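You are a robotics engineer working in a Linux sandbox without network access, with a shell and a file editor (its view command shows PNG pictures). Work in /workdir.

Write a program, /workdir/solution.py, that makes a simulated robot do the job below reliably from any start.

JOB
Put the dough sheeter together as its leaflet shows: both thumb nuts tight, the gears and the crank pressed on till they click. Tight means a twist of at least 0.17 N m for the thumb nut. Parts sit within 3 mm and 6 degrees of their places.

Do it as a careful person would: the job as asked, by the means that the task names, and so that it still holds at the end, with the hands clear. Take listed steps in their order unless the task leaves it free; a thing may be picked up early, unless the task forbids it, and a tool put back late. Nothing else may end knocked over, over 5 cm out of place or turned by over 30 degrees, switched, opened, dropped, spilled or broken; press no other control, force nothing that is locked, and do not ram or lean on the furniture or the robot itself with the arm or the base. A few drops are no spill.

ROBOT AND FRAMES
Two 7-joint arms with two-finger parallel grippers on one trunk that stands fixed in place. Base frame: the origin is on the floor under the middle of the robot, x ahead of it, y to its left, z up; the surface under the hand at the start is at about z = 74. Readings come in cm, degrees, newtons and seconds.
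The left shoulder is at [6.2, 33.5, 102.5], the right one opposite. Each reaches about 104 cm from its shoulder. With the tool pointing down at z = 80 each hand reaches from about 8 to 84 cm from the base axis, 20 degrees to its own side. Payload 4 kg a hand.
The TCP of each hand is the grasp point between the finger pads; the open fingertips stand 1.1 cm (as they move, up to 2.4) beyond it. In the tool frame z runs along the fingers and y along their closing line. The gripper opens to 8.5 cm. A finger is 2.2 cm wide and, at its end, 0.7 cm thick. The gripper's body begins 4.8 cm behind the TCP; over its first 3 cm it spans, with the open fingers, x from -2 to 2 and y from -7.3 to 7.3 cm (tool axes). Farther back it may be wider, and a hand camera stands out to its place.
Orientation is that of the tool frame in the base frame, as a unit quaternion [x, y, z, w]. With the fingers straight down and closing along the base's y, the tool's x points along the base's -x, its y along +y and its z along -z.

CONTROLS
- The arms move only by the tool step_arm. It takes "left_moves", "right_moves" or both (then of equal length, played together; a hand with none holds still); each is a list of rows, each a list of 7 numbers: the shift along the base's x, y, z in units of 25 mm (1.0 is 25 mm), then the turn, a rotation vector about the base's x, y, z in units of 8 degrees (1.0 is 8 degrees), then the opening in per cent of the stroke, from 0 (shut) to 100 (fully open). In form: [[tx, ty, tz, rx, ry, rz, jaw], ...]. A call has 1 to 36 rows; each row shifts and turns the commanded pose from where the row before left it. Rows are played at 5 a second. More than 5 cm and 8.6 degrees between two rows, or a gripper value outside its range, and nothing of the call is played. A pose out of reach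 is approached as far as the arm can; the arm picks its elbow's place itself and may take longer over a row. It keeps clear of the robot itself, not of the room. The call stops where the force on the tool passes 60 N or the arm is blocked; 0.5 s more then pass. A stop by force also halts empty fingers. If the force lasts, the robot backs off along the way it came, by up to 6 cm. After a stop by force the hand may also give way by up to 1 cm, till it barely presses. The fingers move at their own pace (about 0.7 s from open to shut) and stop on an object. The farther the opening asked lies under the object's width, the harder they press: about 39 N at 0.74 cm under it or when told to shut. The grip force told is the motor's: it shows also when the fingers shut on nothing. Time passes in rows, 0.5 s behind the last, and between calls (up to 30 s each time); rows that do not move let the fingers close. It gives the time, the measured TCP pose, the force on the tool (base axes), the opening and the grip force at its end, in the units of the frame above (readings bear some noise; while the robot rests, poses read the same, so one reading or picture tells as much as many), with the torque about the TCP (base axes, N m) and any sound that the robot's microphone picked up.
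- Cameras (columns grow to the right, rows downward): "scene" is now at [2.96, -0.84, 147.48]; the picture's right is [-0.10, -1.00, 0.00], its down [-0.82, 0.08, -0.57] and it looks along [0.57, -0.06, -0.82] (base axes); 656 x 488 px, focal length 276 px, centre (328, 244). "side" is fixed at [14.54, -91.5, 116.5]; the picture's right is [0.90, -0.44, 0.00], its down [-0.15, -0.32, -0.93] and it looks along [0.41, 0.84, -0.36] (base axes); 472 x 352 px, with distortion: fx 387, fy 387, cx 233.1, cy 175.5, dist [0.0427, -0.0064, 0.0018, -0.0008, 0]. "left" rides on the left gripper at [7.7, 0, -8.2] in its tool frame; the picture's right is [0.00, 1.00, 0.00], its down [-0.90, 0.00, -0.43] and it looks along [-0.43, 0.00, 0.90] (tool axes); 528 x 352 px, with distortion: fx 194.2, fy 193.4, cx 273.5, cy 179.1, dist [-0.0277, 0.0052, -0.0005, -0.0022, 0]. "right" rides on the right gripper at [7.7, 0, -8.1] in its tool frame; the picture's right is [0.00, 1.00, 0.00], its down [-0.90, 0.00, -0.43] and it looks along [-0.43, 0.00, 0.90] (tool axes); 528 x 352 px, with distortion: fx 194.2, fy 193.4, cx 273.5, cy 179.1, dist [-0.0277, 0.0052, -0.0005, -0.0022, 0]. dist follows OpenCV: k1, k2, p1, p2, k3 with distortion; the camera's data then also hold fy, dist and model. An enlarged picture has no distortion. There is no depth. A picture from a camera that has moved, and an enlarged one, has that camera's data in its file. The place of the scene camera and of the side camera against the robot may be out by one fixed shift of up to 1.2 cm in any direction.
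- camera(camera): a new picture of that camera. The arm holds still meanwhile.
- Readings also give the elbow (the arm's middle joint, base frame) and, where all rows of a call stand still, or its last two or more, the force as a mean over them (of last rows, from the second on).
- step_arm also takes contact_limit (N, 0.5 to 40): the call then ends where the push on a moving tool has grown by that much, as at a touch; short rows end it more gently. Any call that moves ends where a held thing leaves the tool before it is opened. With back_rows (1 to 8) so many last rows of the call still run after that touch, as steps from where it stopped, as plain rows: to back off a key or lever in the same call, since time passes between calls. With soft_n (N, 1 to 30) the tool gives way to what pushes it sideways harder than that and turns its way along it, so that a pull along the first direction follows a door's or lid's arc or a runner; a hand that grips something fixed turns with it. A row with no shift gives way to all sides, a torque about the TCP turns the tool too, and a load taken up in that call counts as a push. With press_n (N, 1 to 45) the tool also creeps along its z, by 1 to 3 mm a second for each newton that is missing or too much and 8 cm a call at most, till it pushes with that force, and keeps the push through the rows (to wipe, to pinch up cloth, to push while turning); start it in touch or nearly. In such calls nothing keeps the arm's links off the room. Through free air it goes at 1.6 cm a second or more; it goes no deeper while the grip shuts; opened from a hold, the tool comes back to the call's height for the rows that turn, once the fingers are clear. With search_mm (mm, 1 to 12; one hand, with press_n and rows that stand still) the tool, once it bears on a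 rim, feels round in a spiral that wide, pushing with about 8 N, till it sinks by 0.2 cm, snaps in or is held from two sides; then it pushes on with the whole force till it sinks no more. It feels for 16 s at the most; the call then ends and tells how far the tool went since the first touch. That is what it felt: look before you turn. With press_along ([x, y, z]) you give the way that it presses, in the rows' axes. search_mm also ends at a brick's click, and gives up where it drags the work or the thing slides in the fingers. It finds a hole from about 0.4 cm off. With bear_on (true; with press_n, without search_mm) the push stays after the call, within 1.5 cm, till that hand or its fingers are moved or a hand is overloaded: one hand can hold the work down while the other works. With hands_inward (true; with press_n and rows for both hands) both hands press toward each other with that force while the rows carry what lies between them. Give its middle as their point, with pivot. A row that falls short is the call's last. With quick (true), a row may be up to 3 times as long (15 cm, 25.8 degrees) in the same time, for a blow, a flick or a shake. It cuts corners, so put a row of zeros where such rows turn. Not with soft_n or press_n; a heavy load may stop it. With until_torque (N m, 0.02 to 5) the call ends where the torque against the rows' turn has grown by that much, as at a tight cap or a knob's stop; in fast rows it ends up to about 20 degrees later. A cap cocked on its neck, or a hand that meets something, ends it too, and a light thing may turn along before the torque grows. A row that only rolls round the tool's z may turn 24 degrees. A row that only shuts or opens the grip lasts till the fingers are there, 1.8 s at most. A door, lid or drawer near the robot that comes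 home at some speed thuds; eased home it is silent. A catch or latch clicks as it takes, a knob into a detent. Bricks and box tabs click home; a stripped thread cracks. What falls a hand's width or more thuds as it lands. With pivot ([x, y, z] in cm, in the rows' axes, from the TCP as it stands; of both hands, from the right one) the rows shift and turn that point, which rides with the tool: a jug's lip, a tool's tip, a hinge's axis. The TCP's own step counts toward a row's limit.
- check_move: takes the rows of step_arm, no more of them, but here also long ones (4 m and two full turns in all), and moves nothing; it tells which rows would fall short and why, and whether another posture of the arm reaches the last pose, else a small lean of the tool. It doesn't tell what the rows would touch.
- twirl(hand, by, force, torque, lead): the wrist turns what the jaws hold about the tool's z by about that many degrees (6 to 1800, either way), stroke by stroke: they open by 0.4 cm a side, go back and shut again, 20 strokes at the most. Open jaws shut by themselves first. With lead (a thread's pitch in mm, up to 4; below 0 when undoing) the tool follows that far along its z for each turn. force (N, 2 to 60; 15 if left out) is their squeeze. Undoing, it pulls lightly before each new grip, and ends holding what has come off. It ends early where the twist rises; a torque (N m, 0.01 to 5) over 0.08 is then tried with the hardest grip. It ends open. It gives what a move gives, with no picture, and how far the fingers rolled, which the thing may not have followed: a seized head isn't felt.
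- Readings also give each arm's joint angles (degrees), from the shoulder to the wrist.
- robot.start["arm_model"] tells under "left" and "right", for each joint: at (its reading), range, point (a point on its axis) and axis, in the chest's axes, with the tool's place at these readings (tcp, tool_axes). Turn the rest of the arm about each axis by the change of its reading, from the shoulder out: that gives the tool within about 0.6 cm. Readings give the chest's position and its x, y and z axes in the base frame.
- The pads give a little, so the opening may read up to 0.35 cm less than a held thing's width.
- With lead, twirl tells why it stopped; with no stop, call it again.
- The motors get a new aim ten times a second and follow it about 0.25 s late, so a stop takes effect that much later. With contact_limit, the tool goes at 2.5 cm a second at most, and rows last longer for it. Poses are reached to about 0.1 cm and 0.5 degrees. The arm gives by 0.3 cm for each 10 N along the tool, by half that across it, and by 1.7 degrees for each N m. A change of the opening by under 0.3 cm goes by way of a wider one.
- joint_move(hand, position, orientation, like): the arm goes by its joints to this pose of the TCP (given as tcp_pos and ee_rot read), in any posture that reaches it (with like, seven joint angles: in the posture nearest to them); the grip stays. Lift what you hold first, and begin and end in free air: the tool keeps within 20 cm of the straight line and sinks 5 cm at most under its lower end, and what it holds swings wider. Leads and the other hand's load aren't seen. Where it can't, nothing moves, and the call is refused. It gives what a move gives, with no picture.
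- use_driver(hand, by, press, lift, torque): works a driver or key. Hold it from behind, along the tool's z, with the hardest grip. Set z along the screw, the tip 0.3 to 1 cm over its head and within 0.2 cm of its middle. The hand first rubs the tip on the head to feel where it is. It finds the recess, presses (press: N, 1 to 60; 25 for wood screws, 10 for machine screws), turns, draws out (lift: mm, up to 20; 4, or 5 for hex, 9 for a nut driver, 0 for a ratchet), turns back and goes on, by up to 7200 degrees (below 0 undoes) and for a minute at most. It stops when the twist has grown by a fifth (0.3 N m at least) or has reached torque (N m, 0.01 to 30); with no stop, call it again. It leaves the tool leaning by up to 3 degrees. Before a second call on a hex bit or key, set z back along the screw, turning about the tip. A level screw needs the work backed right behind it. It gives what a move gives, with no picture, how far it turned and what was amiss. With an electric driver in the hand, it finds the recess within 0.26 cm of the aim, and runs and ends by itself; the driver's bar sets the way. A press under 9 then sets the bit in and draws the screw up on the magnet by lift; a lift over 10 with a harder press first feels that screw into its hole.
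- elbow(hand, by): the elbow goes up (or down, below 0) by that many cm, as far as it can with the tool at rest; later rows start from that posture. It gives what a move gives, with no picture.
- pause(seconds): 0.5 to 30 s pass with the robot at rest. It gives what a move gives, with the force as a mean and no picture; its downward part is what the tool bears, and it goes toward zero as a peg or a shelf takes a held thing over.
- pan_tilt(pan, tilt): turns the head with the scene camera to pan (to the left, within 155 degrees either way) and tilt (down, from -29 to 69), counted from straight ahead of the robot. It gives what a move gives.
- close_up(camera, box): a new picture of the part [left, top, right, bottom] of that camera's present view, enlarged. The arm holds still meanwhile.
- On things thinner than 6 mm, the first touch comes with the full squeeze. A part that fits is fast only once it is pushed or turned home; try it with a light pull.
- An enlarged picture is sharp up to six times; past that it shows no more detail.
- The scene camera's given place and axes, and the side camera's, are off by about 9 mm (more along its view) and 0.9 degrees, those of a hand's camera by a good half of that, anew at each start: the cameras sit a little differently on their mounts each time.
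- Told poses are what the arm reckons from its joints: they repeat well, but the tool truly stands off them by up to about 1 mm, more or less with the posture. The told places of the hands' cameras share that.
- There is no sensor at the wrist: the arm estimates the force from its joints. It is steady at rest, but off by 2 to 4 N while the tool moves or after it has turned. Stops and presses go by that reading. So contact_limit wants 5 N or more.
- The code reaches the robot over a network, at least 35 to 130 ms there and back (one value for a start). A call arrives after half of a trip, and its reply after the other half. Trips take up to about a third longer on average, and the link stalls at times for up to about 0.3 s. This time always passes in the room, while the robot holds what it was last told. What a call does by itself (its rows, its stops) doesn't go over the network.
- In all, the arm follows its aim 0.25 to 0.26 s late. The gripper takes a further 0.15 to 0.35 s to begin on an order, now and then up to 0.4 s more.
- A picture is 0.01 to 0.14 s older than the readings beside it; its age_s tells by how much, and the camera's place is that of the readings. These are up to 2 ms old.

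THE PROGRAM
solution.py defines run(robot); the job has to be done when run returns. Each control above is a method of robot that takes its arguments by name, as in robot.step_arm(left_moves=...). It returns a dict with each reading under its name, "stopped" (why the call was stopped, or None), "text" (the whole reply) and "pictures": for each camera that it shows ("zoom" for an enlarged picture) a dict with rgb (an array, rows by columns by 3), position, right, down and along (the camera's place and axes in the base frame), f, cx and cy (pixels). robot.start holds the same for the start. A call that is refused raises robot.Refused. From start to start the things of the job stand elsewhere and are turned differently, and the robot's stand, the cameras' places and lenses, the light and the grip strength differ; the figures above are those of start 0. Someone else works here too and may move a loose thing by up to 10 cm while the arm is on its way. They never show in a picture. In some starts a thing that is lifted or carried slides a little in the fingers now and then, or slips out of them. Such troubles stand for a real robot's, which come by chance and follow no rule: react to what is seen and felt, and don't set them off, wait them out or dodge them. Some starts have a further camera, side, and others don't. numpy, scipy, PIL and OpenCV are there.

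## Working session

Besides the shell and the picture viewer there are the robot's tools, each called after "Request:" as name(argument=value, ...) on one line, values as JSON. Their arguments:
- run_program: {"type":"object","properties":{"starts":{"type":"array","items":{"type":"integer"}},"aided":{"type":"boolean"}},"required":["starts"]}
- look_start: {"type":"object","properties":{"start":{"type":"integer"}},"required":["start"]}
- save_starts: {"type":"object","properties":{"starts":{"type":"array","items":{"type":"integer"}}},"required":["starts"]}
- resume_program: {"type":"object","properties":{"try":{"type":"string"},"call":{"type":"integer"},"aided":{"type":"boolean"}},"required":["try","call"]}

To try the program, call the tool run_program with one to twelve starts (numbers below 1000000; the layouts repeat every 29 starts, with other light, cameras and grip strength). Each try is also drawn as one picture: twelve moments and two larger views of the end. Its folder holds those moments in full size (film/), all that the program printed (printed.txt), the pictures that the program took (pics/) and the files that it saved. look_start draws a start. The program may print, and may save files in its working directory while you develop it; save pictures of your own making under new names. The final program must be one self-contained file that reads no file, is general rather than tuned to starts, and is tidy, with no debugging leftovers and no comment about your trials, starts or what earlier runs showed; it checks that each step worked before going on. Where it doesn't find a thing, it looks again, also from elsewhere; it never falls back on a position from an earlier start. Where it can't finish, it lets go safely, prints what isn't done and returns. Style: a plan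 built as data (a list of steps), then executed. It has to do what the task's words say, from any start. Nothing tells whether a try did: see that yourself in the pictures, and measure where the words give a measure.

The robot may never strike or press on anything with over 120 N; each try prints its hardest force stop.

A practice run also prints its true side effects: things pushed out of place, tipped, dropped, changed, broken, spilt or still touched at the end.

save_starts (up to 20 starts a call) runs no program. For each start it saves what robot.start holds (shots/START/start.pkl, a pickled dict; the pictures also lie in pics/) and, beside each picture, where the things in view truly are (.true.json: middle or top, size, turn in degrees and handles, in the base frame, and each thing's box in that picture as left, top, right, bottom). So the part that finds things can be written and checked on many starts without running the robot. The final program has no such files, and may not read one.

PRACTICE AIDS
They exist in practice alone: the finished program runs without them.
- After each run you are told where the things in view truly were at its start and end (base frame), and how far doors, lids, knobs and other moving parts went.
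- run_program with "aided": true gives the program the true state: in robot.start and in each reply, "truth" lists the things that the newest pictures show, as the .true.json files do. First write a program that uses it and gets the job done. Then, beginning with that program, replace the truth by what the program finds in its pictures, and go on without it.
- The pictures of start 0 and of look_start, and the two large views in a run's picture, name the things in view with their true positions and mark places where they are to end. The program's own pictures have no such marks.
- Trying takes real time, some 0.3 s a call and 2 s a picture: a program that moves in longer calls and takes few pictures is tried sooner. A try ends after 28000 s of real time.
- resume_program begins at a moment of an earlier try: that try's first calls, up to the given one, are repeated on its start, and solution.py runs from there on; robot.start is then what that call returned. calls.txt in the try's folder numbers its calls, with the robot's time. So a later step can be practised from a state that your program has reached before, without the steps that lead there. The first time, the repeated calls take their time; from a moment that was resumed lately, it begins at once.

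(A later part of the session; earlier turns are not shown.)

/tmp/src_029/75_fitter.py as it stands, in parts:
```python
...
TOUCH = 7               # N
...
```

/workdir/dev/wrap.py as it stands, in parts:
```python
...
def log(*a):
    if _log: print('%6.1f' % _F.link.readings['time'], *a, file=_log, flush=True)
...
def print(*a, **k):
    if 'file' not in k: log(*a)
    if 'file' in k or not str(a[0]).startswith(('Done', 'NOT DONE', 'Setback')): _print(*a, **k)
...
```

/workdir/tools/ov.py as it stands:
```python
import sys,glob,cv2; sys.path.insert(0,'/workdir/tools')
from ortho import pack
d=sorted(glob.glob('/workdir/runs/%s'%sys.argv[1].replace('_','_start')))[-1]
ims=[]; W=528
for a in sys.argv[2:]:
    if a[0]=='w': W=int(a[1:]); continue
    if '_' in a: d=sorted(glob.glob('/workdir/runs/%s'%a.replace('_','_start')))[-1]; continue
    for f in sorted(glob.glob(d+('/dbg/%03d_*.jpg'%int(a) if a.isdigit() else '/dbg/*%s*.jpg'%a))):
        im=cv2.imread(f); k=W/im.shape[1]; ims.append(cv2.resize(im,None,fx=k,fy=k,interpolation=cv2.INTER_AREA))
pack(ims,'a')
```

Request:
run_program(starts=[60,61,62,63,64,65,66,68], aided=true)

```text
start 60: the program ran to its end; ended at 1936 s after 784 calls; force stops 0; side effects: none; picture: runs/029_start60/film.png
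truly, at the start (base frame, cm): sheeter frame middle [56.3, 11.4, 82.9], turned -81.0 degrees; roller scraper middle [42.2, 44.6, 75.8], turned 10.0 degrees; steel roller middle [57.6, 30.5, 76.5], turned -90.0 degrees; blue roller middle [56.3, 37.5, 76.5], turned -90.0 degrees; bearing block middle [39.1, 33.3, 75.8], turned -28.0 degrees; bearing cap middle [42.5, 20.7, 76.6], turned -171.0 degrees; feed shelf middle [53.2, -16.5, 75.0], turned 14.0 degrees; bearing block middle [42.7, 5.4, 75.8], turned -4.0 degrees; bearing cap middle [74.9, 14.6, 76.2], turned -7.0 degrees; feed shelf middle [50.5, -32.9, 75.0], turned 2.0 degrees; tie bar middle [66.0, 48.4, 75.1], turned 159.0 degrees; gear guard middle [76.0, -19.9, 80.2], turned 4.0 degrees; thumb nut middle [37.4, 28.0, 74.9], turned -81.0 degrees; thumb nut middle [51.6, -8.0, 74.9], turned 150.0 degrees; brass gear middle [66.6, -7.6, 76.5], turned 180.0 degrees; black gear middle [66.6, -12.4, 76.5], turned 180.0 degrees
truly, at the end (base frame, cm): sheeter frame middle [56.3, 11.4, 82.9], turned -81.0 degrees; roller scraper middle [56.1, 12.6, 77.2], turned -81.0 degrees; steel roller middle [56.5, 10.6, 81.2], turned -171.0 degrees; blue roller middle [56.3, 11.9, 85.5], turned -171.0 degrees; bearing block middle [57.7, 2.9, 84.0], turned -81.0 degrees; bearing cap middle [57.7, 2.9, 88.5], turned 98.0 degrees; feed shelf middle [62.0, 13.5, 83.6], turned 99.0 degrees; bearing block middle [54.6, 22.3, 84.0], turned 99.0 degrees; bearing cap middle [54.7, 22.3, 88.5], turned -82.0 degrees; feed shelf middle [50.3, 11.7, 83.6], turned 99.0 degrees; tie bar middle [58.8, 12.9, 90.4], turned 99.0 degrees; gear guard middle [58.0, 0.7, 84.2], turned -81.0 degrees; thumb nut middle [57.3, 22.7,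 91.0], turned -82.0 degrees; thumb nut middle [60.3, 3.3, 91.0], turned 134.0 degrees; brass gear middle [57.9, 1.1, 81.2], turned -171.0 degrees; black gear middle [58.0, 1.1, 85.5], turned 9.0 degrees
ALL DONE step 21 sim 1936 real 2468 cpu 530

start 61: the program ran to its end; ended at 3051 s after 1330 calls; force stops 0; side effects: none; picture: runs/029_start61/film.png
truly, at the start (base frame, cm): sheeter frame middle [51.8, 13.3, 82.9], turned -98.0 degrees; roller scraper middle [48.4, 52.2, 75.8], turned 0.0 degrees; steel roller middle [47.5, 30.5, 76.5], turned -90.0 degrees; blue roller middle [46.3, 37.5, 76.5], turned -90.0 degrees; bearing block middle [34.0, 3.4, 75.8], turned -20.0 degrees; bearing cap middle [25.1, 18.1, 76.3], turned 86.0 degrees; feed shelf middle [38.4, -21.1, 75.0], turned 166.0 degrees; bearing block middle [26.2, -21.1, 75.8], turned 59.0 degrees; bearing cap middle [29.5, 33.2, 76.2], turned -60.0 degrees; feed shelf middle [35.0, -33.5, 75.0], turned -9.0 degrees; tie bar middle [38.4, 44.5, 75.1], turned -173.0 degrees; gear guard middle [45.0, -6.4, 80.2], turned 81.0 degrees; thumb nut middle [28.7, 1.6, 74.9], turned 57.0 degrees; thumb nut middle [53.6, -3.6, 74.9], turned 50.0 degrees; brass gear middle [56.6, -7.6, 76.5], turned -180.0 degrees; black gear middle [56.6, -12.4, 76.5], turned -180.0 degrees
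truly, at the end (base frame, cm): sheeter frame middle [51.8, 13.3, 82.9], turned -98.0 degrees; roller scraper middle [51.9, 14.5, 77.2], turned -98.0 degrees; steel roller middle [51.6, 12.4, 81.2], turned 171.0 degrees; blue roller middle [46.3, 37.5, 76.5], turned -90.0 degrees; bearing block middle [50.5, 4.7, 84.0], turned 82.0 degrees; bearing cap middle [25.1, 18.1, 76.3], turned 86.0 degrees; feed shelf middle [38.4, -21.1, 75.0], turned 166.0 degrees; bearing block middle [26.2, -21.1, 75.8], turned 59.0 degrees; bearing cap middle [29.5, 33.2, 76.2], turned -60.0 degrees; feed shelf middle [35.0, -33.5, 75.0], turned -9.0 degrees; tie bar middle [38.4, 44.5, 75.1], turned -173.0 degrees; gear guard middle [45.0, -6.4, 80.2], turned 81.0 degrees; thumb nut middle [28.7, 1.6, 74.9], turned 57.0 degrees; thumb nut middle [53.6, -3.6, 74.9], turned 50.0 degrees; brass gear middle [56.6, -7.6, 76.5], turned -180.0 degrees; black gear middle [56.6, -12.4, 76.5], turned -180.0 degrees
FAILED step 6 sim 3051 real 4214 cpu 1828

start 62: the program ran to its end; ended at 1446 s after 569 calls; force stops 0; side effects: none; picture: runs/029_start62/film.png
truly, at the start (base frame, cm): sheeter frame middle [57.0, 1.3, 82.9], turned -96.0 degrees; roller scraper middle [42.7, 41.8, 75.8], turned -163.0 degrees; steel roller middle [52.5, 20.5, 76.5], turned -90.0 degrees; blue roller middle [51.3, 27.5, 76.5], turned -90.0 degrees; bearing block middle [33.0, 19.0, 75.8], turned 106.0 degrees; bearing cap middle [30.7, 27.1, 76.2], turned 10.0 degrees; feed shelf middle [42.2, -26.5, 75.0], turned 0.0 degrees; bearing block middle [42.4, -12.4, 75.8], turned -14.0 degrees; bearing cap middle [42.9, -2.9, 76.2], turned 0.0 degrees; feed shelf middle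 [41.0, -40.4, 75.0], turned -87.0 degrees; tie bar middle [49.7, 34.5, 75.1], turned 6.0 degrees; gear guard middle [73.7, -30.3, 80.2], turned 148.0 degrees; thumb nut middle [32.9, -15.7, 74.9], turned 102.0 degrees; thumb nut middle [42.9, -19.4, 74.9], turned 66.0 degrees; brass gear middle [61.6, -17.6, 76.5], turned -180.0 degrees; black gear middle [61.6, -22.4, 76.5], turned -180.0 degrees
truly, at the end (base frame, cm): sheeter frame middle [57.0, 1.3, 82.9], turned -96.0 degrees; roller scraper middle [57.2, 2.5, 77.2], turned 84.0 degrees; steel roller middle [56.9, 0.5, 81.2], turned 174.0 degrees; blue roller middle [57.0, 1.8, 85.5], turned 174.0 degrees; bearing block middle [58.2, 12.3, 84.0], turned 84.0 degrees; bearing cap middle [56.0, -7.3, 88.5], turned 83.0 degrees; feed shelf middle [63.1, 1.8, 83.6], turned 83.0 degrees; bearing block middle [56.0, -7.3, 84.0], turned 83.0 degrees; bearing cap middle [58.3, 12.2, 88.5], turned 84.0 degrees; feed shelf middle [51.2, 3.1, 83.6], turned -97.0 degrees; tie bar middle [59.9, 2.1, 90.4], turned -96.0 degrees; gear guard middle [55.8, -9.5, 84.2], turned -97.0 degrees; thumb nut middle [60.9, 11.9, 91.0], turned 112.0 degrees; thumb nut middle [58.7, -7.6, 91.0], turned 53.0 degrees; brass gear middle [55.8, -9.1, 81.2], turned 174.0 degrees; black gear middle [55.8, -9.1, 85.5], turned -6.0 degrees
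ALL DONE step 21 sim 1446 real 1867 cpu 249

start 63: the program ran to its end; ended at 1323 s after 529 calls; force stops 0; side effects: none; picture: runs/029_start63/film.png
truly, at the start (base frame, cm): sheeter frame middle [53.4, 13.0, 82.9], turned -88.0 degrees; roller scraper middle [48.6, 54.4, 75.8], turned -111.0 degrees; steel roller middle [57.6, 30.5, 76.5], turned -90.0 degrees; blue roller middle [56.3, 37.5, 76.5], turned -90.0 degrees; bearing block middle [37.1, 33.4, 75.8], turned 103.0 degrees; bearing cap middle [37.5, -6.7, 76.2], turned 89.0 degrees; feed shelf middle [56.5, -10.7, 75.0], turned -111.0 degrees; bearing block middle [41.7, 35.6, 75.8], turned 179.0 degrees; bearing cap middle [37.9, 0.5, 76.2], turned 90.0 degrees; feed shelf middle [48.0, -30.9, 75.0], turned 8.0 degrees; tie bar middle [65.7, 45.2, 75.1], turned 15.0 degrees; gear guard middle [44.8, -13.9, 80.2], turned 58.0 degrees; thumb nut middle [45.5, -6.7, 74.9], turned 119.0 degrees; thumb nut middle [35.3, 5.6, 74.9], turned -97.0 degrees; brass gear middle [66.6, -7.6, 76.5], turned 180.0 degrees; black gear middle [66.6, -12.4, 76.5], turned 180.0 degrees
truly, at the end (base frame, cm): sheeter frame middle [53.4, 13.0, 82.9], turned -88.0 degrees; roller scraper middle [53.4, 14.2, 77.2], turned 92.0 degrees; steel roller middle [53.5, 12.2, 81.2], turned -178.0 degrees; blue roller middle [53.5, 13.5, 85.5], turned -178.0 degrees; bearing block middle [53.8, 4.4, 84.0], turned 92.0 degrees; bearing cap middle [53.0, 24.0, 88.5], turned 92.0 degrees; feed shelf middle [59.4, 14.4, 83.6], turned -88.0 degrees; bearing block middle [53.0, 24.0, 84.0], turned 92.0 degrees; bearing cap middle [53.8, 4.4, 88.5], turned 92.0 degrees; feed shelf middle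 [47.4, 13.9, 83.6], turned 93.0 degrees; tie bar middle [56.1, 14.2, 90.4], turned -88.0 degrees; gear guard middle [53.9, 2.1, 84.2], turned -88.0 degrees; thumb nut middle [55.7, 24.1, 91.0], turned 44.0 degrees; thumb nut middle [56.5, 4.5, 91.0], turned -107.0 degrees; brass gear middle [53.9, 2.5, 81.2], turned -178.0 degrees; black gear middle [53.9, 2.6, 85.5], turned -178.0 degrees
ALL DONE step 21 sim 1323 real 1835 cpu 237

start 64: the program ran to its end; ended at 1346 s after 543 calls; force stops 0; side effects: none; picture: runs/029_start64/film.png
truly, at the start (base frame, cm): sheeter frame middle [58.1, 18.4, 82.9], turned -94.0 degrees; roller scraper middle [48.0, 56.0, 75.8], turned 0.0 degrees; steel roller middle [57.6, 35.5, 76.5], turned -90.0 degrees; blue roller middle [56.3, 42.5, 76.5], turned -90.0 degrees; bearing block middle [39.0, 33.7, 75.8], turned 95.0 degrees; bearing cap middle [38.6, 42.9, 76.2], turned -103.0 degrees; feed shelf middle [43.4, -7.2, 75.0], turned 176.0 degrees; bearing block middle [44.0, 14.7, 75.8], turned -91.0 degrees; bearing cap middle [35.0, 20.8, 76.2], turned 169.0 degrees; feed shelf middle [49.2, -19.7, 75.0], turned -1.0 degrees; tie bar middle [59.6, 50.7, 75.1], turned -9.0 degrees; gear guard middle [70.1, -25.2, 80.2], turned -94.0 degrees; thumb nut middle [36.1, 1.8, 74.9], turned 149.0 degrees; thumb nut middle [36.3, 9.3, 74.9], turned -135.0 degrees; brass gear middle [66.6, -2.6, 76.5], turned 180.0 degrees; black gear middle [66.6, -7.4, 76.5], turned 180.0 degrees
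truly, at the end (base frame, cm): sheeter frame middle [58.1, 18.4, 82.9], turned -94.0 degrees; roller scraper middle [58.2, 19.6, 77.2], turned -94.0 degrees; steel roller middle [58.1, 17.6, 81.2], turned 177.0 degrees; blue roller middle [58.1, 18.9, 85.5], turned 176.0 degrees; bearing block middle [58.8, 29.4, 84.0], turned 86.0 degrees; bearing cap middle [57.6, 9.9, 88.5], turned -94.0 degrees; feed shelf middle [64.1, 19.2, 83.6], turned -94.0 degrees; bearing block middle [57.6, 9.9, 84.0], turned -93.0 degrees; bearing cap middle [58.8, 29.4, 88.5], turned -93.0 degrees; feed shelf middle [52.2, 20.0, 83.6], turned 87.0 degrees; tie bar middle [60.8, 19.4, 90.4], turned -94.0 degrees; gear guard middle [57.5, 7.6, 84.2], turned -94.0 degrees; thumb nut middle [61.5, 29.2, 91.0], turned 175.0 degrees; thumb nut middle [60.2, 9.7, 91.0], turned -156.0 degrees; brass gear middle [57.5, 8.0, 81.2], turned -3.0 degrees; black gear middle [57.4, 8.0, 85.5], turned 176.0 degrees
ALL DONE step 21 sim 1346 real 1876 cpu 251

start 65: the program ran to its end; ended at 1220 s after 483 calls; force stops 0; side effects: none; picture: runs/029_start65/film.png
truly, at the start (base frame, cm): sheeter frame middle [52.2, 7.1, 82.9], turned -96.0 degrees; roller scraper middle [32.1, 39.0, 75.8], turned 98.0 degrees; steel roller middle [52.5, 25.5, 76.5], turned -90.0 degrees; blue roller middle [51.3, 32.5, 76.5], turned -90.0 degrees; bearing block middle [65.4, 11.5, 75.8], turned 31.0 degrees; bearing cap middle [30.3, 14.8, 76.2], turned 41.0 degrees; feed shelf middle [51.2, -17.8, 75.0], turned -98.0 degrees; bearing block middle [33.1, -8.9, 75.8], turned -84.0 degrees; bearing cap middle [31.6, -20.6, 76.2], turned 179.0 degrees; feed shelf middle [43.5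, -32.6, 75.0], turned 4.0 degrees; tie bar middle [59.7, 41.4, 75.1], turned 165.0 degrees; gear guard middle [38.5, -40.0, 80.2], turned 81.0 degrees; thumb nut middle [36.7, -16.4, 74.9], turned -156.0 degrees; thumb nut middle [72.3, -14.1, 74.9], turned -6.0 degrees; brass gear middle [61.6, -12.6, 76.5], turned -180.0 degrees; black gear middle [61.6, -17.4, 76.5], turned -180.0 degrees
truly, at the end (base frame, cm): sheeter frame middle [52.2, 7.1, 82.9], turned -96.0 degrees; roller scraper middle [52.4, 8.3, 77.2], turned 84.0 degrees; steel roller middle [52.1, 6.3, 81.2], turned 174.0 degrees; blue roller middle [52.3, 7.6, 85.5], turned 174.0 degrees; bearing block middle [53.3, 18.1, 84.0], turned 84.0 degrees; bearing cap middle [53.4, 18.0, 88.5], turned 84.0 degrees; feed shelf middle [46.4, 8.9, 83.6], turned 84.0 degrees; bearing block middle [51.4, -1.4, 84.0], turned -96.0 degrees; bearing cap middle [51.4, -1.4, 88.5], turned -96.0 degrees; feed shelf middle [58.2, 7.7, 83.6], turned -96.0 degrees; tie bar middle [55.0, 8.1, 90.4], turned 84.0 degrees; gear guard middle [51.1, -3.7, 84.2], turned -95.0 degrees; thumb nut middle [54.0, -1.7, 91.0], turned -171.0 degrees; thumb nut middle [56.0, 17.8, 91.0], turned -56.0 degrees; brass gear middle [51.1, -3.3, 81.2], turned 174.0 degrees; black gear middle [51.2, -3.3, 85.5], turned 174.0 degrees
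ALL DONE step 21 sim 1220 real 1669 cpu 194

start 66: the program ran to its end; ended at 1853 s after 701 calls; force stops 0; side effects: none; picture: runs/029_start66/film.png
truly, at the start (base frame, cm): sheeter frame middle [45.5, -2.3, 82.9], turned -92.0 degrees; roller scraper middle [28.0, 30.7, 75.8], turned -70.0 degrees; steel roller middle [47.6, 15.5, 76.5], turned -90.0 degrees; blue roller middle [46.3, 22.5, 76.5], turned -90.0 degrees; bearing block middle [58.4, -7.0, 75.8], turned -10.0 degrees; bearing cap middle [27.1, -11.2, 76.2], turned 70.0 degrees; feed shelf middle [33.5, -22.0, 75.0], turned -11.0 degrees; bearing block middle [25.4, -1.5, 75.8], turned 1.0 degrees; bearing cap middle [32.4, 12.3, 75.2], turned 149.0 degrees; feed shelf middle [35.4, -45.9, 75.0], turned -26.0 degrees; tie bar middle [43.5, 35.8, 75.1], turned 131.0 degrees; gear guard middle [59.9, -33.7, 80.7], turned -94.0 degrees; thumb nut middle [32.1, -1.7, 74.9], turned 0.0 degrees; thumb nut middle [49.1, -24.6, 74.9], turned -94.0 degrees; brass gear middle [56.6, -22.6, 76.5], turned 180.0 degrees; black gear middle [56.6, -27.4, 76.5], turned 180.0 degrees
truly, at the end (base frame, cm): sheeter frame middle [45.5, -2.3, 82.9], turned -92.0 degrees; roller scraper middle [45.5, -1.1, 77.2], turned -92.0 degrees; steel roller middle [45.5, -3.1, 81.2], turned 178.0 degrees; blue roller middle [45.5, -1.9, 85.5], turned 179.0 degrees; bearing block middle [45.8, 8.7, 84.0], turned 88.0 degrees; bearing cap middle [45.2, -10.9, 88.5], turned 88.0 degrees; feed shelf middle [51.4, -1.3, 83.6], turned 88.0 degrees; bearing block middle [45.2, -10.8, 84.0], turned -92.0 degrees; bearing cap middle [45.8, 8.7, 88.5], turned 88.0 degrees; feed shelf middle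 [39.5, -0.8, 83.6], turned 88.0 degrees; tie bar middle [48.2, -1.2, 90.4], turned 88.0 degrees; gear guard middle [45.2, -13.1, 84.2], turned -92.0 degrees; thumb nut middle [47.9, -11.0, 91.0], turned -85.0 degrees; thumb nut middle [48.5, 8.6, 91.0], turned -78.0 degrees; brass gear middle [45.2, -12.7, 81.2], turned 178.0 degrees; black gear middle [45.2, -12.8, 85.5], turned 178.0 degrees
ALL DONE step 21 sim 1854 real 2437 cpu 493

start 68: the program ran to its end; ended at 1751 s after 650 calls; force stops 0; side effects: none; picture: runs/029_start68/film.png
truly, at the start (base frame, cm): sheeter frame middle [69.5, 15.5, 82.9], turned 3.0 degrees; roller scraper middle [69.3, 55.8, 75.8], turned -138.0 degrees; steel roller middle [67.6, 30.5, 76.5], turned -90.0 degrees; blue roller middle [66.3, 37.5, 76.5], turned -90.0 degrees; bearing block middle [47.5, 28.7, 75.8], turned 16.0 degrees; bearing cap middle [48.1, 7.9, 76.2], turned 178.0 degrees; feed shelf middle [53.0, -19.1, 75.0], turned -2.0 degrees; bearing block middle [63.9, 1.8, 75.8], turned 27.0 degrees; bearing cap middle [56.0, -3.5, 76.2], turned -113.0 degrees; feed shelf middle [56.5, -32.8, 75.0], turned 173.0 degrees; tie bar middle [75.0, 43.1, 75.1], turned 175.0 degrees; gear guard middle [48.0, -9.7, 80.2], turned 151.0 degrees; thumb nut middle [81.0, -3.0, 74.9], turned 58.0 degrees; thumb nut middle [70.7, 1.7, 74.9], turned -1.0 degrees; brass gear middle [76.6, -7.6, 76.5], turned 180.0 degrees; black gear middle [76.6, -12.4, 76.5], turned 180.0 degrees
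truly, at the end (base frame, cm): sheeter frame middle [61.6, 10.1, 82.9], turned 65.0 degrees; roller scraper middle [61.1, 9.0, 77.2], turned -115.0 degrees; steel roller middle [61.9, 10.8, 81.2], turned 155.0 degrees; blue roller middle [61.4, 9.7, 85.5], turned -25.0 degrees; bearing block middle [56.9, 0.1, 84.0], turned 65.0 degrees; bearing cap middle [57.0, 0.1, 88.5], turned -115.0 degrees; feed shelf middle [66.6, 6.5, 83.6], turned -115.0 degrees; bearing block middle [65.2, 17.9, 84.0], turned 65.0 degrees; bearing cap middle [65.3, 17.9, 88.5], turned -115.0 degrees; feed shelf middle [55.7, 11.6, 83.6], turned 65.0 degrees; tie bar middle [58.7, 10.1, 90.4], turned -115.0 degrees; gear guard middle [66.2, 19.9, 84.2], turned 65.0 degrees; thumb nut middle [54.5, 1.3, 91.0], turned 43.0 degrees; thumb nut middle [62.8, 19.0, 91.0], turned -23.0 degrees; brass gear middle [66.0, 19.6, 81.2], turned -25.0 degrees; black gear middle [66.0, 19.6, 85.5], turned -25.0 degrees
ALL DONE step 21 sim 1751 real 2238 cpu 313
```

```bash
cd /workdir; cat > tools/sb <<'EOF'
#!/bin/bash
for d in /workdir/runs/$1_start*; do echo "== ${d##*start}"; grep -E "Setback|stay" $d/log.txt | sed 's/Setback ([^)]*): //; s/the force on the tool changed by as much as was asked.*/TOUCH/' | cut -c1-140 | head -${2:-12}; done
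EOF
chmod +x tools/sb; tools/sb 029; tools/l 029_61 0 0 "find_frame" | grep block; tools/l 029_61 6 6 "track_frame" | sed 's/d\[[^]]*\]//' | head -30
```

```text
== 60
 265.2 the bearing block is not between the fingers
 516.0 the bearing cap slipped out of the fingers
1669.6 the black gear slipped out of the fingers
== 61
 538.1 the bearing block is not to be seen
1081.3 the fingers cannot get at the bearing block
1122.1 the bearing block is not where it seemed to be
1394.3 the bearing block is not to be seen
1682.0 the bearing block is not to be seen
1935.2 the bearing block is not to be seen
2195.1 the bearing block is not to be seen
2429.0 the bearing block is not to be seen
2744.2 the bearing block is not to be seen
3043.6 the bearing block is not to be seen
== 62
 521.2 the bearing cap slipped out of the fingers
 659.6 the tie bar is not between the fingers
1204.0 the black gear slipped out of the fingers
== 63
 470.1 the feed shelf slipped out of the fingers
== 64
1177.8 the crank slipped out of the fingers
1277.2 the frame is not where it was
== 65
== 66
1006.9 the thumb nut is not between the fingers
1287.5 the gear guard is not where it seemed to be
1330.5 the gear guard slipped out of the fingers
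1372.6 the gear guard slipped out of the fingers
1420.7 the gear guard slipped out of the fingers
1495.4 the gear guard slipped out of the fingers
1557.9 the gear guard slipped out of the fingers
1608.2 the gear guard slipped out of the fingers
== 68
 78.6 #1 found bearing block [33.96 3.46 75.79] ERR [-.04 .06 -.01]
1081.3 STEP 6 call 407 real 1711 cpu 624: slide a bearing block in at the plain end
1081.3 route bearing block NONE
1081.3 shove left tilt 1 [58.21 -7.09 74.66] yaw -25.0 up [-.92 .18 -.35] low -1.18
1081.3 Setback (slide a bearing block in at the plain end): the fingers cannot get at the bearing block
1081.3 route bearing block NONE
1122.1 #101 study bearing block .07/(.19/32 .08/25)  [58.21 -7.09 74.66] yaw -25.0 up [-.92 .18 -.35] low -1.18 ERR [7.71 -11.79 -9.34]
1122.1 Setback (slide a bearing block in at the plain end): the bearing block is not where it seemed to be
1218.3 #112 likeliest bearing block [56.1 -4.74 78.73] ERR [5.6 -9.44 -5.27]
1255.3 #113 study bearing block .18/(.50/26 .24/25)  [54.43 -7.33 75.89] yaw 7.5 up [.99 .12 .02] low .67 ERR [3.93 -12.03 -8.11]
1335.2 #124 likeliest bearing block [58.68 -18.98 76.89] ERR [8.18 -23.68 -7.11]
1344.8 #125 study bearing block .03/(.04/18 .03/31)  [58.68 -18.98 76.89] yaw 71.4 up [-1. -.03 -.01] low 1.82 ERR [8.18 -23.68 -7.11]
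1394.3 Setback (slide a bearing block in at the plain end): the bearing block is not to be seen
1484.0 #141 likeliest bearing block [57.46 -4.37 79.36] ERR [6.96 -9.07 -4.64] tilt 0 [57.96 -5.62 77.39] ERR [7.46 -10.32 -6.61]
1523.5 #142 study bearing block .01/(.01/33 .06/37)  [57.46 -4.37 79.36] yaw 118.6 up [.88 -.24 .4 ] low 3.35 ERR [6.96 -9.07 -4.64]
1541.5 #143 study bearing block .03/(.03/37 .06/39)  [57.96 -5.62 77.39] yaw 114.3 up [.85 -.24 .47] low 1.30 ERR [7.46 -10.32 -6.61]
1668.0 #159 likeliest bearing block [17.77 -47.91 75. ] ERR [-8.43 -26.81 -.8 ]
1682.0 #160 study bearing block .05/(.05/35 .05/38)  [17.77 -47.91 75. ] yaw 97.4 up [1. -. -.] low -.00 ERR [-8.43 -26.81 -.8 ]
1682.0 Setback (slide a bearing block in at the plain end): the bearing block is not to be seen
1918.2 #187 likeliest bearing block [21.68 -45.47 78.01] ERR [-4.52 -24.37 2.21]
1935.2 #188 study bearing block .02/(.02/25 .04/37)  [21.68 -45.47 78.01] yaw 33.9 up [1. -. .] low 3.01 ERR [-4.52 -24.37 2.21]
1935.2 Setback (slide a bearing block in at the plain end): the bearing block is not to be seen
2170.8 #215 likeliest bearing block [17.93 -51.82 78.58] ERR [-8.27 -30.72 2.78] tilt 0 [18.28 -50.82 77.09] ERR [-7.92 -29.72 1.29]
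2184.9 #216 study bearing block .02/(.02/30 .02/34)  [17.93 -51.82 78.58] yaw -89.8 up [-.04 1. -. ] low 2.94 ERR [-8.27 -30.72 2.78]
2195.1 #217 study bearing block .08/(.07/31 .10/31)  [18.28 -50.82 77.09] yaw 179.8 up [-. 1. .01] low 1.47 ERR [-7.92 -29.72 1.29]
2195.1 Setback (slide a bearing block in at the plain end): the bearing block is not to be seen
2429.0 Setback (slide a bearing block in at the plain end): the bearing block is not to be seen
2517.8 #255 likeliest bearing block [57.55 -4.53 79.14] ERR [7.05 -9.23 -4.86] tilt 0 [57.97 -5.58 77.51] ERR [7.47 -10.28 -6.49]
2559.4 #256 study bearing block .02/(.01/39 .06/37)  [57.55 -4.53 79.14] yaw 118.8 up [.88 -.25 .4 ] low 3.13 ERR [7.05 -9.23 -4.86]
2577.1 #257 study bearing block .03/(.03/37 .05/39)  [57.97 -5.58 77.51] yaw 113.8 up [.84 -.25 .48] low 1.40 ERR [7.47 -10.28 -6.49]
2668.7 #269 likeliest bearing block [23.04 46.38 78.6 ] ERR [-27.46 41.68 -5.4 ]
```

```bash
cd /workdir && tools/l 029_61 0 0 "find_frame" | cut -c1-150;  tools/l 029_66 19 19 "track_frame" | sed 's/d\[[^]]*\]//' | cut -c1-170 | head -64; python3 - <<'EOF'
import cv2
im=cv2.imread('/workdir/runs/029_start61/dbg/001_add_found.jpg'); print(im.shape); h,w=im.shape[:2]
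cv2.imwrite('/workdir/view/a.png',im[int(h*.42):int(h*.95),int(w*.3):int(w*.75)])
EOF
```

```text
 .0 STEP 0 call 0 real 0 cpu 0: find the frame and the parts
 23.1 #1 found leaflet [73.04 -3.66 87.66] 
 51.3 calibrate right [-.01 -.35 -.83 .12 .66 -.45] frame [51.79 13.31 82.95] yaw -98.0 low .00 ERR [-.01 .01 .05]
 78.6 calibrate left [.25 -.12 -.22 -.24 .06 .1 ] frame [51.75 13.27 82.95] yaw -98.5 low .00 ERR [-.05 -.03 .05]
 78.6 #1 found leaflet [74. -1.73 87.5 ] 
 78.6 #1 found box lid [37.97 -50.09 78.21] 
 78.6 #1 found blue roller [46.67 37.83 75.93] ERR [.37 .33 -.57]
 78.6 #1 found steel roller [47.48 30.47 76.65] ERR [-.02 -.03 .15]
 78.6 #1 found gear guard [44.97 -6.44 80.22] ERR [-.03 -.04 .02]
 78.6 #1 found divider rack [55.79 -49.88 74.94] 
 78.6 #1 found pastry leaflet [72.07 -79.83 86.18] 
 78.6 #1 found gear rack [55.98 -15.06 75.48] 
 78.6 #1 found cap rack [31.74 21.1 75.39] 
 78.6 #1 found roller rack [45.62 34.14 74.48] 
 78.6 #1 found scraper [48.42 52.26 75.81] ERR [.02 .06 .01]
 78.6 #1 found feed shelf [38.31 -21.14 74.92] ERR [-.09 -.04 -.08] tilt 0 [34.93 -33.65 74.9 ] ERR [-.07 -.15 -.1 ]
 78.6 #1 found tie bar [38.28 44.27 75.41] ERR [-.12 -.23 .31]
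 78.6 #1 found bearing cap [29.49 33.3 76.05] ERR [-.01 .1 -.15] tilt 0 [25.02 18.1 76.35] ERR [-.08 -. .05]
 78.6 #1 found crank [55.46 -22.96 74.96] 
 78.6 #1 found black gear [56.82 -12.47 76.35] ERR [.22 -.07 -.15]
 78.6 #1 found brass gear [26.47 -20.9 76.17] ERR [-30.13 -13.3 -.33]
 78.6 #1 found bearing block [33.96 3.46 75.79] ERR [-.04 .06 -.01]
 78.6 #1 found thumb nut [28.63 1.58 74.9 ] ERR [-.07 -.02 . ] tilt 0 [53.6 -3.61 74.87] ERR [. -.01 -.03]
1683.3 STEP 19 call 630 real 2292 cpu 478: stand the gear guard in its pocket
1683.3 route gear guard NONE
1683.3 route gear guard right cost 17.2 w 5.8 tilts [75, 29] open [7.3, 7.3] 
1701.7 #159 settle gear guard .66/110  [57.77 -45.55 75.98] yaw 109.3 up [-.97 . -.24] low .04 ERR [-.03 -.05 -.02]
1711.1 pick gear guard True w 5.80
1722.9 #160 track_hold gear guard .50/105  ERR [-.02 -.07 -.01]
1729.9 c642 right {'contact_limit': 7} [41.37, -35.12, 82.86] F [-.4, -1.1, -.9] T [.19, -.02, -.07] w 5.8 16: TOUCH 
1732.9 set_down [37.45 -41.92 84.94]
1732.9 route gear guard right cost 4.0 w 3.0 tilts [15, 15] open [4.5, 4.5] 
1745.1 #161 study gear guard .52/(.55/43 .53/55)  [42.03 -34.06 80.21] yaw 60.2 low .00 ERR [.03 -.06 .01]
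1745.1 route gear guard right cost 4.0 w 3.0 tilts [15, 15] open [4.5, 4.5] 
1756.7 #162 settle gear guard .75/40  [42.04 -34.07 80.21] yaw 60.2 low .01 ERR [.04 -.07 .01]
1766.0 pick gear guard True w 2.99
1774.6 #163 track_hold gear guard .63/35  ERR [.1 .02 -.03]
1778.7 #165 track_hold gear guard .58/35  ERR [.08 .01 .01]
1789.6 c664 right {'contact_limit': 7} [45.24, -14.14, 91.34] F [2.7, -.5, .4] T [.01, .35, .12] w 2.99 2: TOUCH 
1789.6 feel_home tool-goal in frame [. -. .1] rot [-.14 .01 .08]
1792.4 #168 seat_miss gear guard .55/35  [.04 .16] ERR [.02 -. -.03]
(1439, 2574, 3)
```

View /workdir/view/a.png

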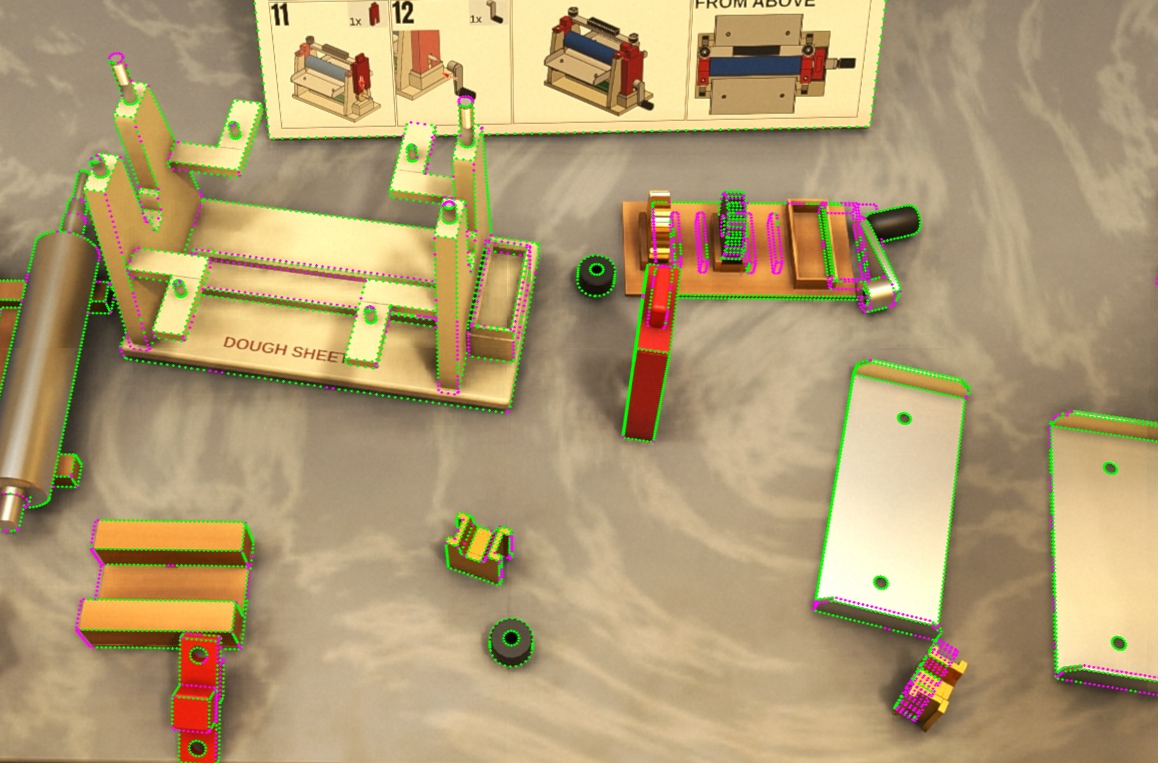

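```bash
cd /workdir && tools/l 029_66 17 18 "track_frame" | sed 's/d\[[^]]*\]//; s/ F \[.*\] w/ w/' | cut -c1-150 | head -56; tools/l 029_60 10 10 "track_frame" | sed 's/d\[[^]]*\]//; s/ F \[.*\] w/ w/' | cut -c1-160 | head -40;  tools/l 029_64 20 20 "xx" | sed 's/d\[[^]]*\]//; s/ F \[.*\] w/ w/' | cut -c1-160 | tail -18
```

```text
1180.3 STEP 17 call 435 real 1683 cpu 268: press the brass gear on the steel roller
1180.3 route brass gear right cost 6.0 w 4.4 tilts [23, 15] open [5.9, 5.9] 
1197.0 #120 study brass gear .56/(.51/44 .48/51)  [56.72 -22.66 76.54] yaw -89.9 low .32 ERR [.12 -.06 .04]
1197.0 tip_merit .74 ERR [.12 -.06 .04]
1197.0 tip_merit .32 ERR [.12 -.06 .04]
1197.0 route brass gear right cost 4.9 w 4.4 tilts [23, 15] open [5.9, 5.9] 
1210.1 #121 settle brass gear .63/50  [56.69 -22.68 76.56] yaw -90.1 up [-. -.01 1. ] low .34 ERR [.09 -.08 .06]
1219.5 pick brass gear True w 4.21
1222.1 #122 track_hold brass gear .47/43  ERR [. .01 .13]
1230.5 #124 track_hold brass gear .51/43  ERR [.04 .01 .09]
1236.9 c456 right {'contact_limit': 7} [44.71, -13.59, 82.54] w 4.21 18: TOUCH snap 
1236.9 feel_home tool-goal in frame [-.06 -.01 .03] rot [.16 -.02 -.02]
1239.8 #127 seat_miss brass gear .39/20  [.05 .31] ERR [.05 -.05 .04]
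1239.8 STEP 18 call 459 real 1768 cpu 281: press the black gear on the blue roller
1239.8 route black gear right cost 6.4 w 4.4 tilts [23, 23] open [5.9, 5.9] 
1261.0 #128 study black gear .47/(.39/44 .36/44)  [56.71 -27.47 76.54] yaw -90.2 low .32 ERR [.11 -.07 .04]
1261.0 tip_merit .39 ERR [.11 -.07 .04]
1261.0 tip_merit .20 ERR [.11 -.07 .04]
1261.0 route black gear right cost 23.7 w 4.4 tilts [23, 15] open [5.9, 5.9] ['gear guard']
1261.0 route gear guard right cost 1.5 w 3.0 tilts [0, 2] open [4.5, 4.5] 
1287.5 #129 study gear guard .27/(.29/40 .30/56)  [59.91 -33.75 80.43] yaw -94.4 up [-.03 . 1. ] low .21 ERR [.01 -.05 -.27]
1287.5 Setback (press the black gear on the blue roller): the gear guard is not where it seemed to be
1293.2 #130 likeliest gear guard [59.96 -33.77 80.67] ERR [.06 -.07 -.03]
1303.0 #131 study gear guard .50/(.65/23 .49/72)  [59.98 -33.81 80.67] yaw -93.9 up [-.02 . 1. ] low .45 ERR [.08 -.11 -.03]
1303.0 route black gear right cost 23.7 w 4.4 tilts [23, 15] open [5.9, 5.9] ['gear guard']
1303.0 route gear guard right cost 1.5 w 3.0 tilts [0, 1] open [4.5, 4.5] 
1322.2 #132 settle gear guard .61/51  [59.99 -33.77 80.67] yaw -94.3 up [-.04 -. 1. ] low .44 ERR [.09 -.07 -.03]
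1330.5 c487 right {} [60.36, -34.47, 93.99] w .0 6: the held thing left the tool 
1330.5 pick gear guard None w .00
1330.5 Setback (press the black gear on the blue roller): the gear guard slipped out of the fingers
1334.1 #133 likeliest gear guard [59.57 -33.91 80.56] ERR [-.13 -.21 -.24]
1343.2 #134 study gear guard .50/(.51/52 .53/42)  [59.76 -33.77 80.82] yaw -94.4 up [-.04 .04 1. ] low .49 ERR [.06 -.07 .02]
1343.2 route black gear right cost 23.8 w 4.4 tilts [23, 15] open [5.9, 5.9] ['gear guard']
1343.2 route gear guard right cost 2.3 w 3.0 tilts [0, 3] open [4.5, 4.5] 
1364.5 #135 settle gear guard .62/50  [59.73 -33.78 80.81] yaw -94.1 up [-.04 .04 1. ] low .48 ERR [.03 -.08 .01]
1372.6 c504 right {} [59.68, -34.44, 93.49] w .0 6: the held thing left the tool 
1372.6 pick gear guard None w .00
1372.6 Setback (press the black gear on the blue roller): the gear guard slipped out of the fingers
1379.3 #136 likeliest gear guard [59.48 -33.79 80.91] ERR [-.02 -.09 .01]
1389.5 #137 study gear guard .52/(.57/54 .59/34)  [59.49 -33.76 80.95] yaw -93.8 up [-.04 .08 1. ] low .52 ERR [-.01 -.06 .05]
1389.5 route black gear right cost 24.1 w 4.4 tilts [23, 15] open [5.9, 5.9] ['gear guard']
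1389.5 route gear guard right cost 1.5 w 3.0 tilts [0, 5] open [4.5, 4.5] 
1412.7 #138 settle gear guard .62/51  [59.5 -33.81 80.93] yaw -94.1 up [-.04 .08 1. ] low .50 ERR [-. -.11 .03]
1420.7 c521 right {} [59.27, -34.45, 93.67] w .0 6: the held thing left the tool 
1420.7 pick gear guard None w .00
1420.7 Setback (press the black gear on the blue roller): the gear guard slipped out of the fingers
1430.0 #139 likeliest gear guard [59.24 -33.77 81.01] ERR [-.06 -.07 .01]
1442.8 #140 study gear guard .45/(.52/40 .52/46)  [59.34 -33.77 81.1 ] yaw -94.0 up [-.04 .11 .99] low .58 ERR [.04 -.07 .1 ]
1442.8 route black gear right cost 23.8 w 4.4 tilts [23, 15] open [5.9, 5.9] ['gear guard']
1442.8 route gear guard right cost 2.4 w 3.0 tilts [0, 7] open [4.5, 4.5] 
1487.2 #141 settle gear guard .62/50  [59.28 -33.81 81.06] yaw -94.0 up [-.05 .11 .99] low .54 ERR [-.02 -.11 .06]
1495.4 c538 right {} [58.64, -34.42, 93.6] w .0 6: the held thing left the tool 
1495.4 pick gear guard None w .00
1495.4 Setback (press the black gear on the blue roller): the gear guard slipped out of the fingers
1510.2 #143 likeliest gear guard [59.07 -33.66 81.18] ERR [.07 .04 .08]
1523.8 #144 study gear guard .48/(.52/43 .51/54)  [59.02 -33.79 81.17] yaw -94.1 up [-.05 .16 .99] low .55 ERR [.02 -.09 .07]
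 480.8 STEP 10 call 217 real 764 cpu 148: set a bearing cap on the gear end
 480.8 route bearing cap left cost 3.3 w 2.0 tilts [15, 15] open [3.5, 2.7] 
 480.8 route bearing cap left cost .4 w 2.0 tilts [0, 1] open [3.5, 3.5] 
 489.8 #69 study bearing cap .54/(.58/40 .59/40)  [74.89 14.57 76.07] yaw -7.4 up [.03 .01 1. ] low -.14 ERR [-.01 -.03 -.13]
 489.8 route bearing cap left cost .3 w 2.0 tilts [0, 2] open [3.5, 3.5] 
 503.4 #70 settle bearing cap .63/33  [74.94 14.64 76.11] yaw -7.5 up [.02 .01 1. ] low -.10 ERR [.04 .04 -.09]
 512.4 pick bearing cap True w 2.00
 516.0 c231 joint_move left {} [69.18, 8.87, 100.08] w .0 stopped: the held thing left the tool thud 
 516.0 Setback (set a bearing cap on the gear end): the bearing cap slipped out of the fingers
 519.1 #71 likeliest bearing cap [67.37 9.96 75. ] ERR [-.03 -.04 -. ]
 531.6 #72 study bearing cap .34/(.40/46 .47/44)  [67.36 10.03 74.91] yaw 86.4 up [-1. -. .01] low -.11 ERR [-.04 .03 -.09]
 582.1 #75 likeliest bearing cap [67.34 9.96 74.86] ERR [-.06 -.04 -.14]
 590.5 #76 study bearing cap .35/(.54/44 .38/43)  [67.33 10.02 74.94] yaw -40.9 up [1. -. .01] low -.07 ERR [-.07 .02 -.06]
 612.0 #77 likeliest bearing cap [67.43 10.08 75.5 ] ERR [.03 .08 .5 ]
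 625.5 #78 study bearing cap .34/(.40/49 .40/50)  [67.28 10. 74.96] yaw -49.3 up [1. -. .] low -.04 ERR [-.12 -. -.04]
 644.9 #79 likeliest bearing cap [67.26 9.9 75.03] ERR [-.14 -.1 .03] tilt 90 [67.94 8.23 77.75] ERR [.54 -1.77 2.75]
 655.7 #80 study bearing cap .36/(.44/49 .40/50)  [67.21 9.94 75. ] yaw -39.4 up [1. -. .] low -.00 ERR [-.19 -.06 . ]
 683.3 #81 study bearing cap .18/(.38/45 .23/27)  [67.3 9.98 74.86] yaw -132.9 up [1. .01 .01] low -.18 ERR [-.1 -.02 -.14]
 869.5 route bearing cap right cost 4.0 w 7.2 tilts [0, 2] open [8.5, 8.5] 
 869.5 route bearing cap NONE
 869.5 route bearing cap right cost 4.0 w 7.2 tilts [0, 2] open [8.5, 8.5] 
 880.3 #104 study bearing cap .51/(.55/40 .55/46)  [42.34 20.61 76.74] yaw 8.7 up [.03 -.01 1. ] low .52 ERR [-.16 -.09 .14]
 880.3 route bearing cap right cost 3.8 w 2.0 tilts [0, 2] open [3.5, 2.7] 
 889.2 #105 settle bearing cap .61/31  [42.42 20.61 76.73] yaw 8.8 up [.03 -. 1. ] low .53 ERR [-.08 -.09 .13]
 898.1 pick bearing cap True w 2.00
 902.3 #106 track_hold bearing cap .51/26  ERR [-.14 -.1 .03]
 905.4 #108 track_hold bearing cap .59/26  ERR [-.11 -.09 .01]
 911.2 c392 right {'contact_limit': 7} [57.56, 2.79, 91.65] w 2.0 17: TOUCH 
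 911.2 feel_home tool-goal in frame [.03 -.04 .06] rot [.08 -.23 -.13]
 914.1 #111 seat_miss bearing cap .59/29  [.02 .4 ] ERR [-.11 -.08 -.03]
1265.5 #146 track_frame frame .00/0  ERR [-.24 .11 -.01]
1277.2 #147 find_frame True .47/314 ERR [-.03 .01 .14]
1277.2 Setback (press the crank on the steel roller): the frame is not where it was
1291.7 #148 track_hold crank .67/8  
1291.7 #149 track_frame frame .32/111  ERR [-.33 .08 -.01]
1299.8 #150 track_hold crank .70/8  
1299.8 #151 track_frame frame .00/0  ERR [-.33 .08 -.01]
1303.5 c512 right {'contact_limit': 7} [57.5, 1.32, 86.41] w 2.01 8: TOUCH 
1306.0 c514 right {'contact_limit': 7} [57.63, 1.34, 86.46] w 2.01 5: TOUCH 
1308.4 c516 right {'contact_limit': 7} [57.39, 1.47, 86.49] w 2.01 5: TOUCH 
1310.9 c518 right {'contact_limit': 7} [57.54, 1.52, 86.6] w 2.01 5: TOUCH 
1313.1 c520 right {'contact_limit': 7} [57.59, 1.36, 86.32] w 2.01 4: TOUCH 
1315.6 c522 right {'contact_limit': 7} [57.73, 1.38, 86.44] w 2.01 5: TOUCH 
1318.1 c524 right {'contact_limit': 7} [57.38, 1.67, 86.57] w 2.01 5: TOUCH 
1321.1 c526 right {'contact_limit': 7} [57.52, 2.93, 86.62] w 2.01 snap 
1321.1 feel_home tool-goal in frame [-.14 -.06 .14] rot [-.41 -.34 -.4 ]
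1324.6 #152 track_frame frame .44/98  ERR [-.06 .14 -.04]
1324.6 #153 seat_miss crank .51/34  [.04 .8 ] 
```

```bash
cd /workdir && for d in runs/*_start8 runs/*_start37; do echo $d $(grep -cE "guard slipped" $d/log.txt) $(grep -E "pick gear guard" $d/log.txt | head -2| awk '{print $5,$7}'); done; tools/l 029_66 18 18 "track_frame|likeliest|black gear right" | sed 's/d\[[^]]*\]//; s/ F \[.*\] w/ w/' | cut -c1-150 | sed -n 33,58p; grep -E "^ *(48[5-8])\b" runs/029_start66/calls.txt | cut -c1-400; python3 tools/ov.py 029_66 w450 132 141; cp view/a.png /tmp/a1.png;  python3 tools/ov.py 029_66 w900 140; python3 -c "
import cv2,numpy as np
a=cv2.imread('/tmp/a1.png');b=cv2.imread('/workdir/view/a.png');w=min(a.shape[1],b.shape[1]);cv2.imwrite('/workdir/view/a.png',np.vstack([a[:,:w],b[:,:w]]))"
```

```text
runs/015_start8
runs/026_start37 0
runs/027_start37 0
1523.8 route gear guard right cost 1.6 w 3.0 tilts [0, 10] open [4.5, 4.5] 
1550.4 #145 settle gear guard .60/52  [59.05 -33.84 81.16] yaw -94.0 up [-.05 .16 .99] low .54 ERR [.05 -.14 .06]
1557.9 c570 right {} [58.45, -34.47, 93.54] w .0 6: the held thing left the tool 
1557.9 pick gear guard None w .00
1557.9 Setback (press the black gear on the blue roller): the gear guard slipped out of the fingers
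1576.5 #147 study gear guard .52/(.56/46 .53/57)  [58.87 -33.83 81.14] yaw -93.8 up [-.05 .18 .98] low .49 ERR [.07 -.13 -.06]
1576.5 route gear guard right cost 3.2 w 3.0 tilts [15, 16] open [4.5, 4.5] 
1600.2 #148 settle gear guard .66/63  [58.89 -33.85 81.15] yaw -93.9 up [-.05 .18 .98] low .49 ERR [.09 -.15 -.05]
1608.2 c587 right {} [57.92, -33.95, 94.24] w .0 6: the held thing left the tool 
1608.2 pick gear guard None w .00
1608.2 Setback (press the black gear on the blue roller): the gear guard slipped out of the fingers
1644.3 #151 study gear guard .47/(.49/104 .62/103)  [57.82 -45.55 76. ] yaw 109.7 up [-.97 . -.24] low .08 ERR [.02 -.05 -. ]
1654.6 #152 settle black gear .51/43  [56.71 -27.67 76.77] yaw -90.3 up [-.01 -.01 1. ] low .54 ERR [.11 -.27 .27]
1664.1 pick black gear True w 4.23
1666.0 #153 track_hold black gear .48/34  ERR [.02 .01 -. ]
1672.9 #155 track_hold black gear .52/34  ERR [.01 -.02 .02]
1677.0 c625 right {'contact_limit': 7} [45.65, -14.8, 87.05] w 4.23 9: TOUCH 
1680.0 c627 right {'contact_limit': 7} [45.76, -13.85, 87.06] w 4.21 6: TOUCH snap 
1680.0 feel_home tool-goal in frame [-.09 .08 .01] rot [.07 .11 .18]
1683.3 #158 seat_miss black gear .44/45  [.07 .8 ] ERR [.1 .01 -.03]
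485 1326.9 s step_arm
486 1328.8 s step_arm
487 1330.5 s step_arm
488 1332.3 s joint_movegrep: runs/015_start8/log.txt: No such file or directory
grep: runs/015_start8/log.txt: No such file or directory
```

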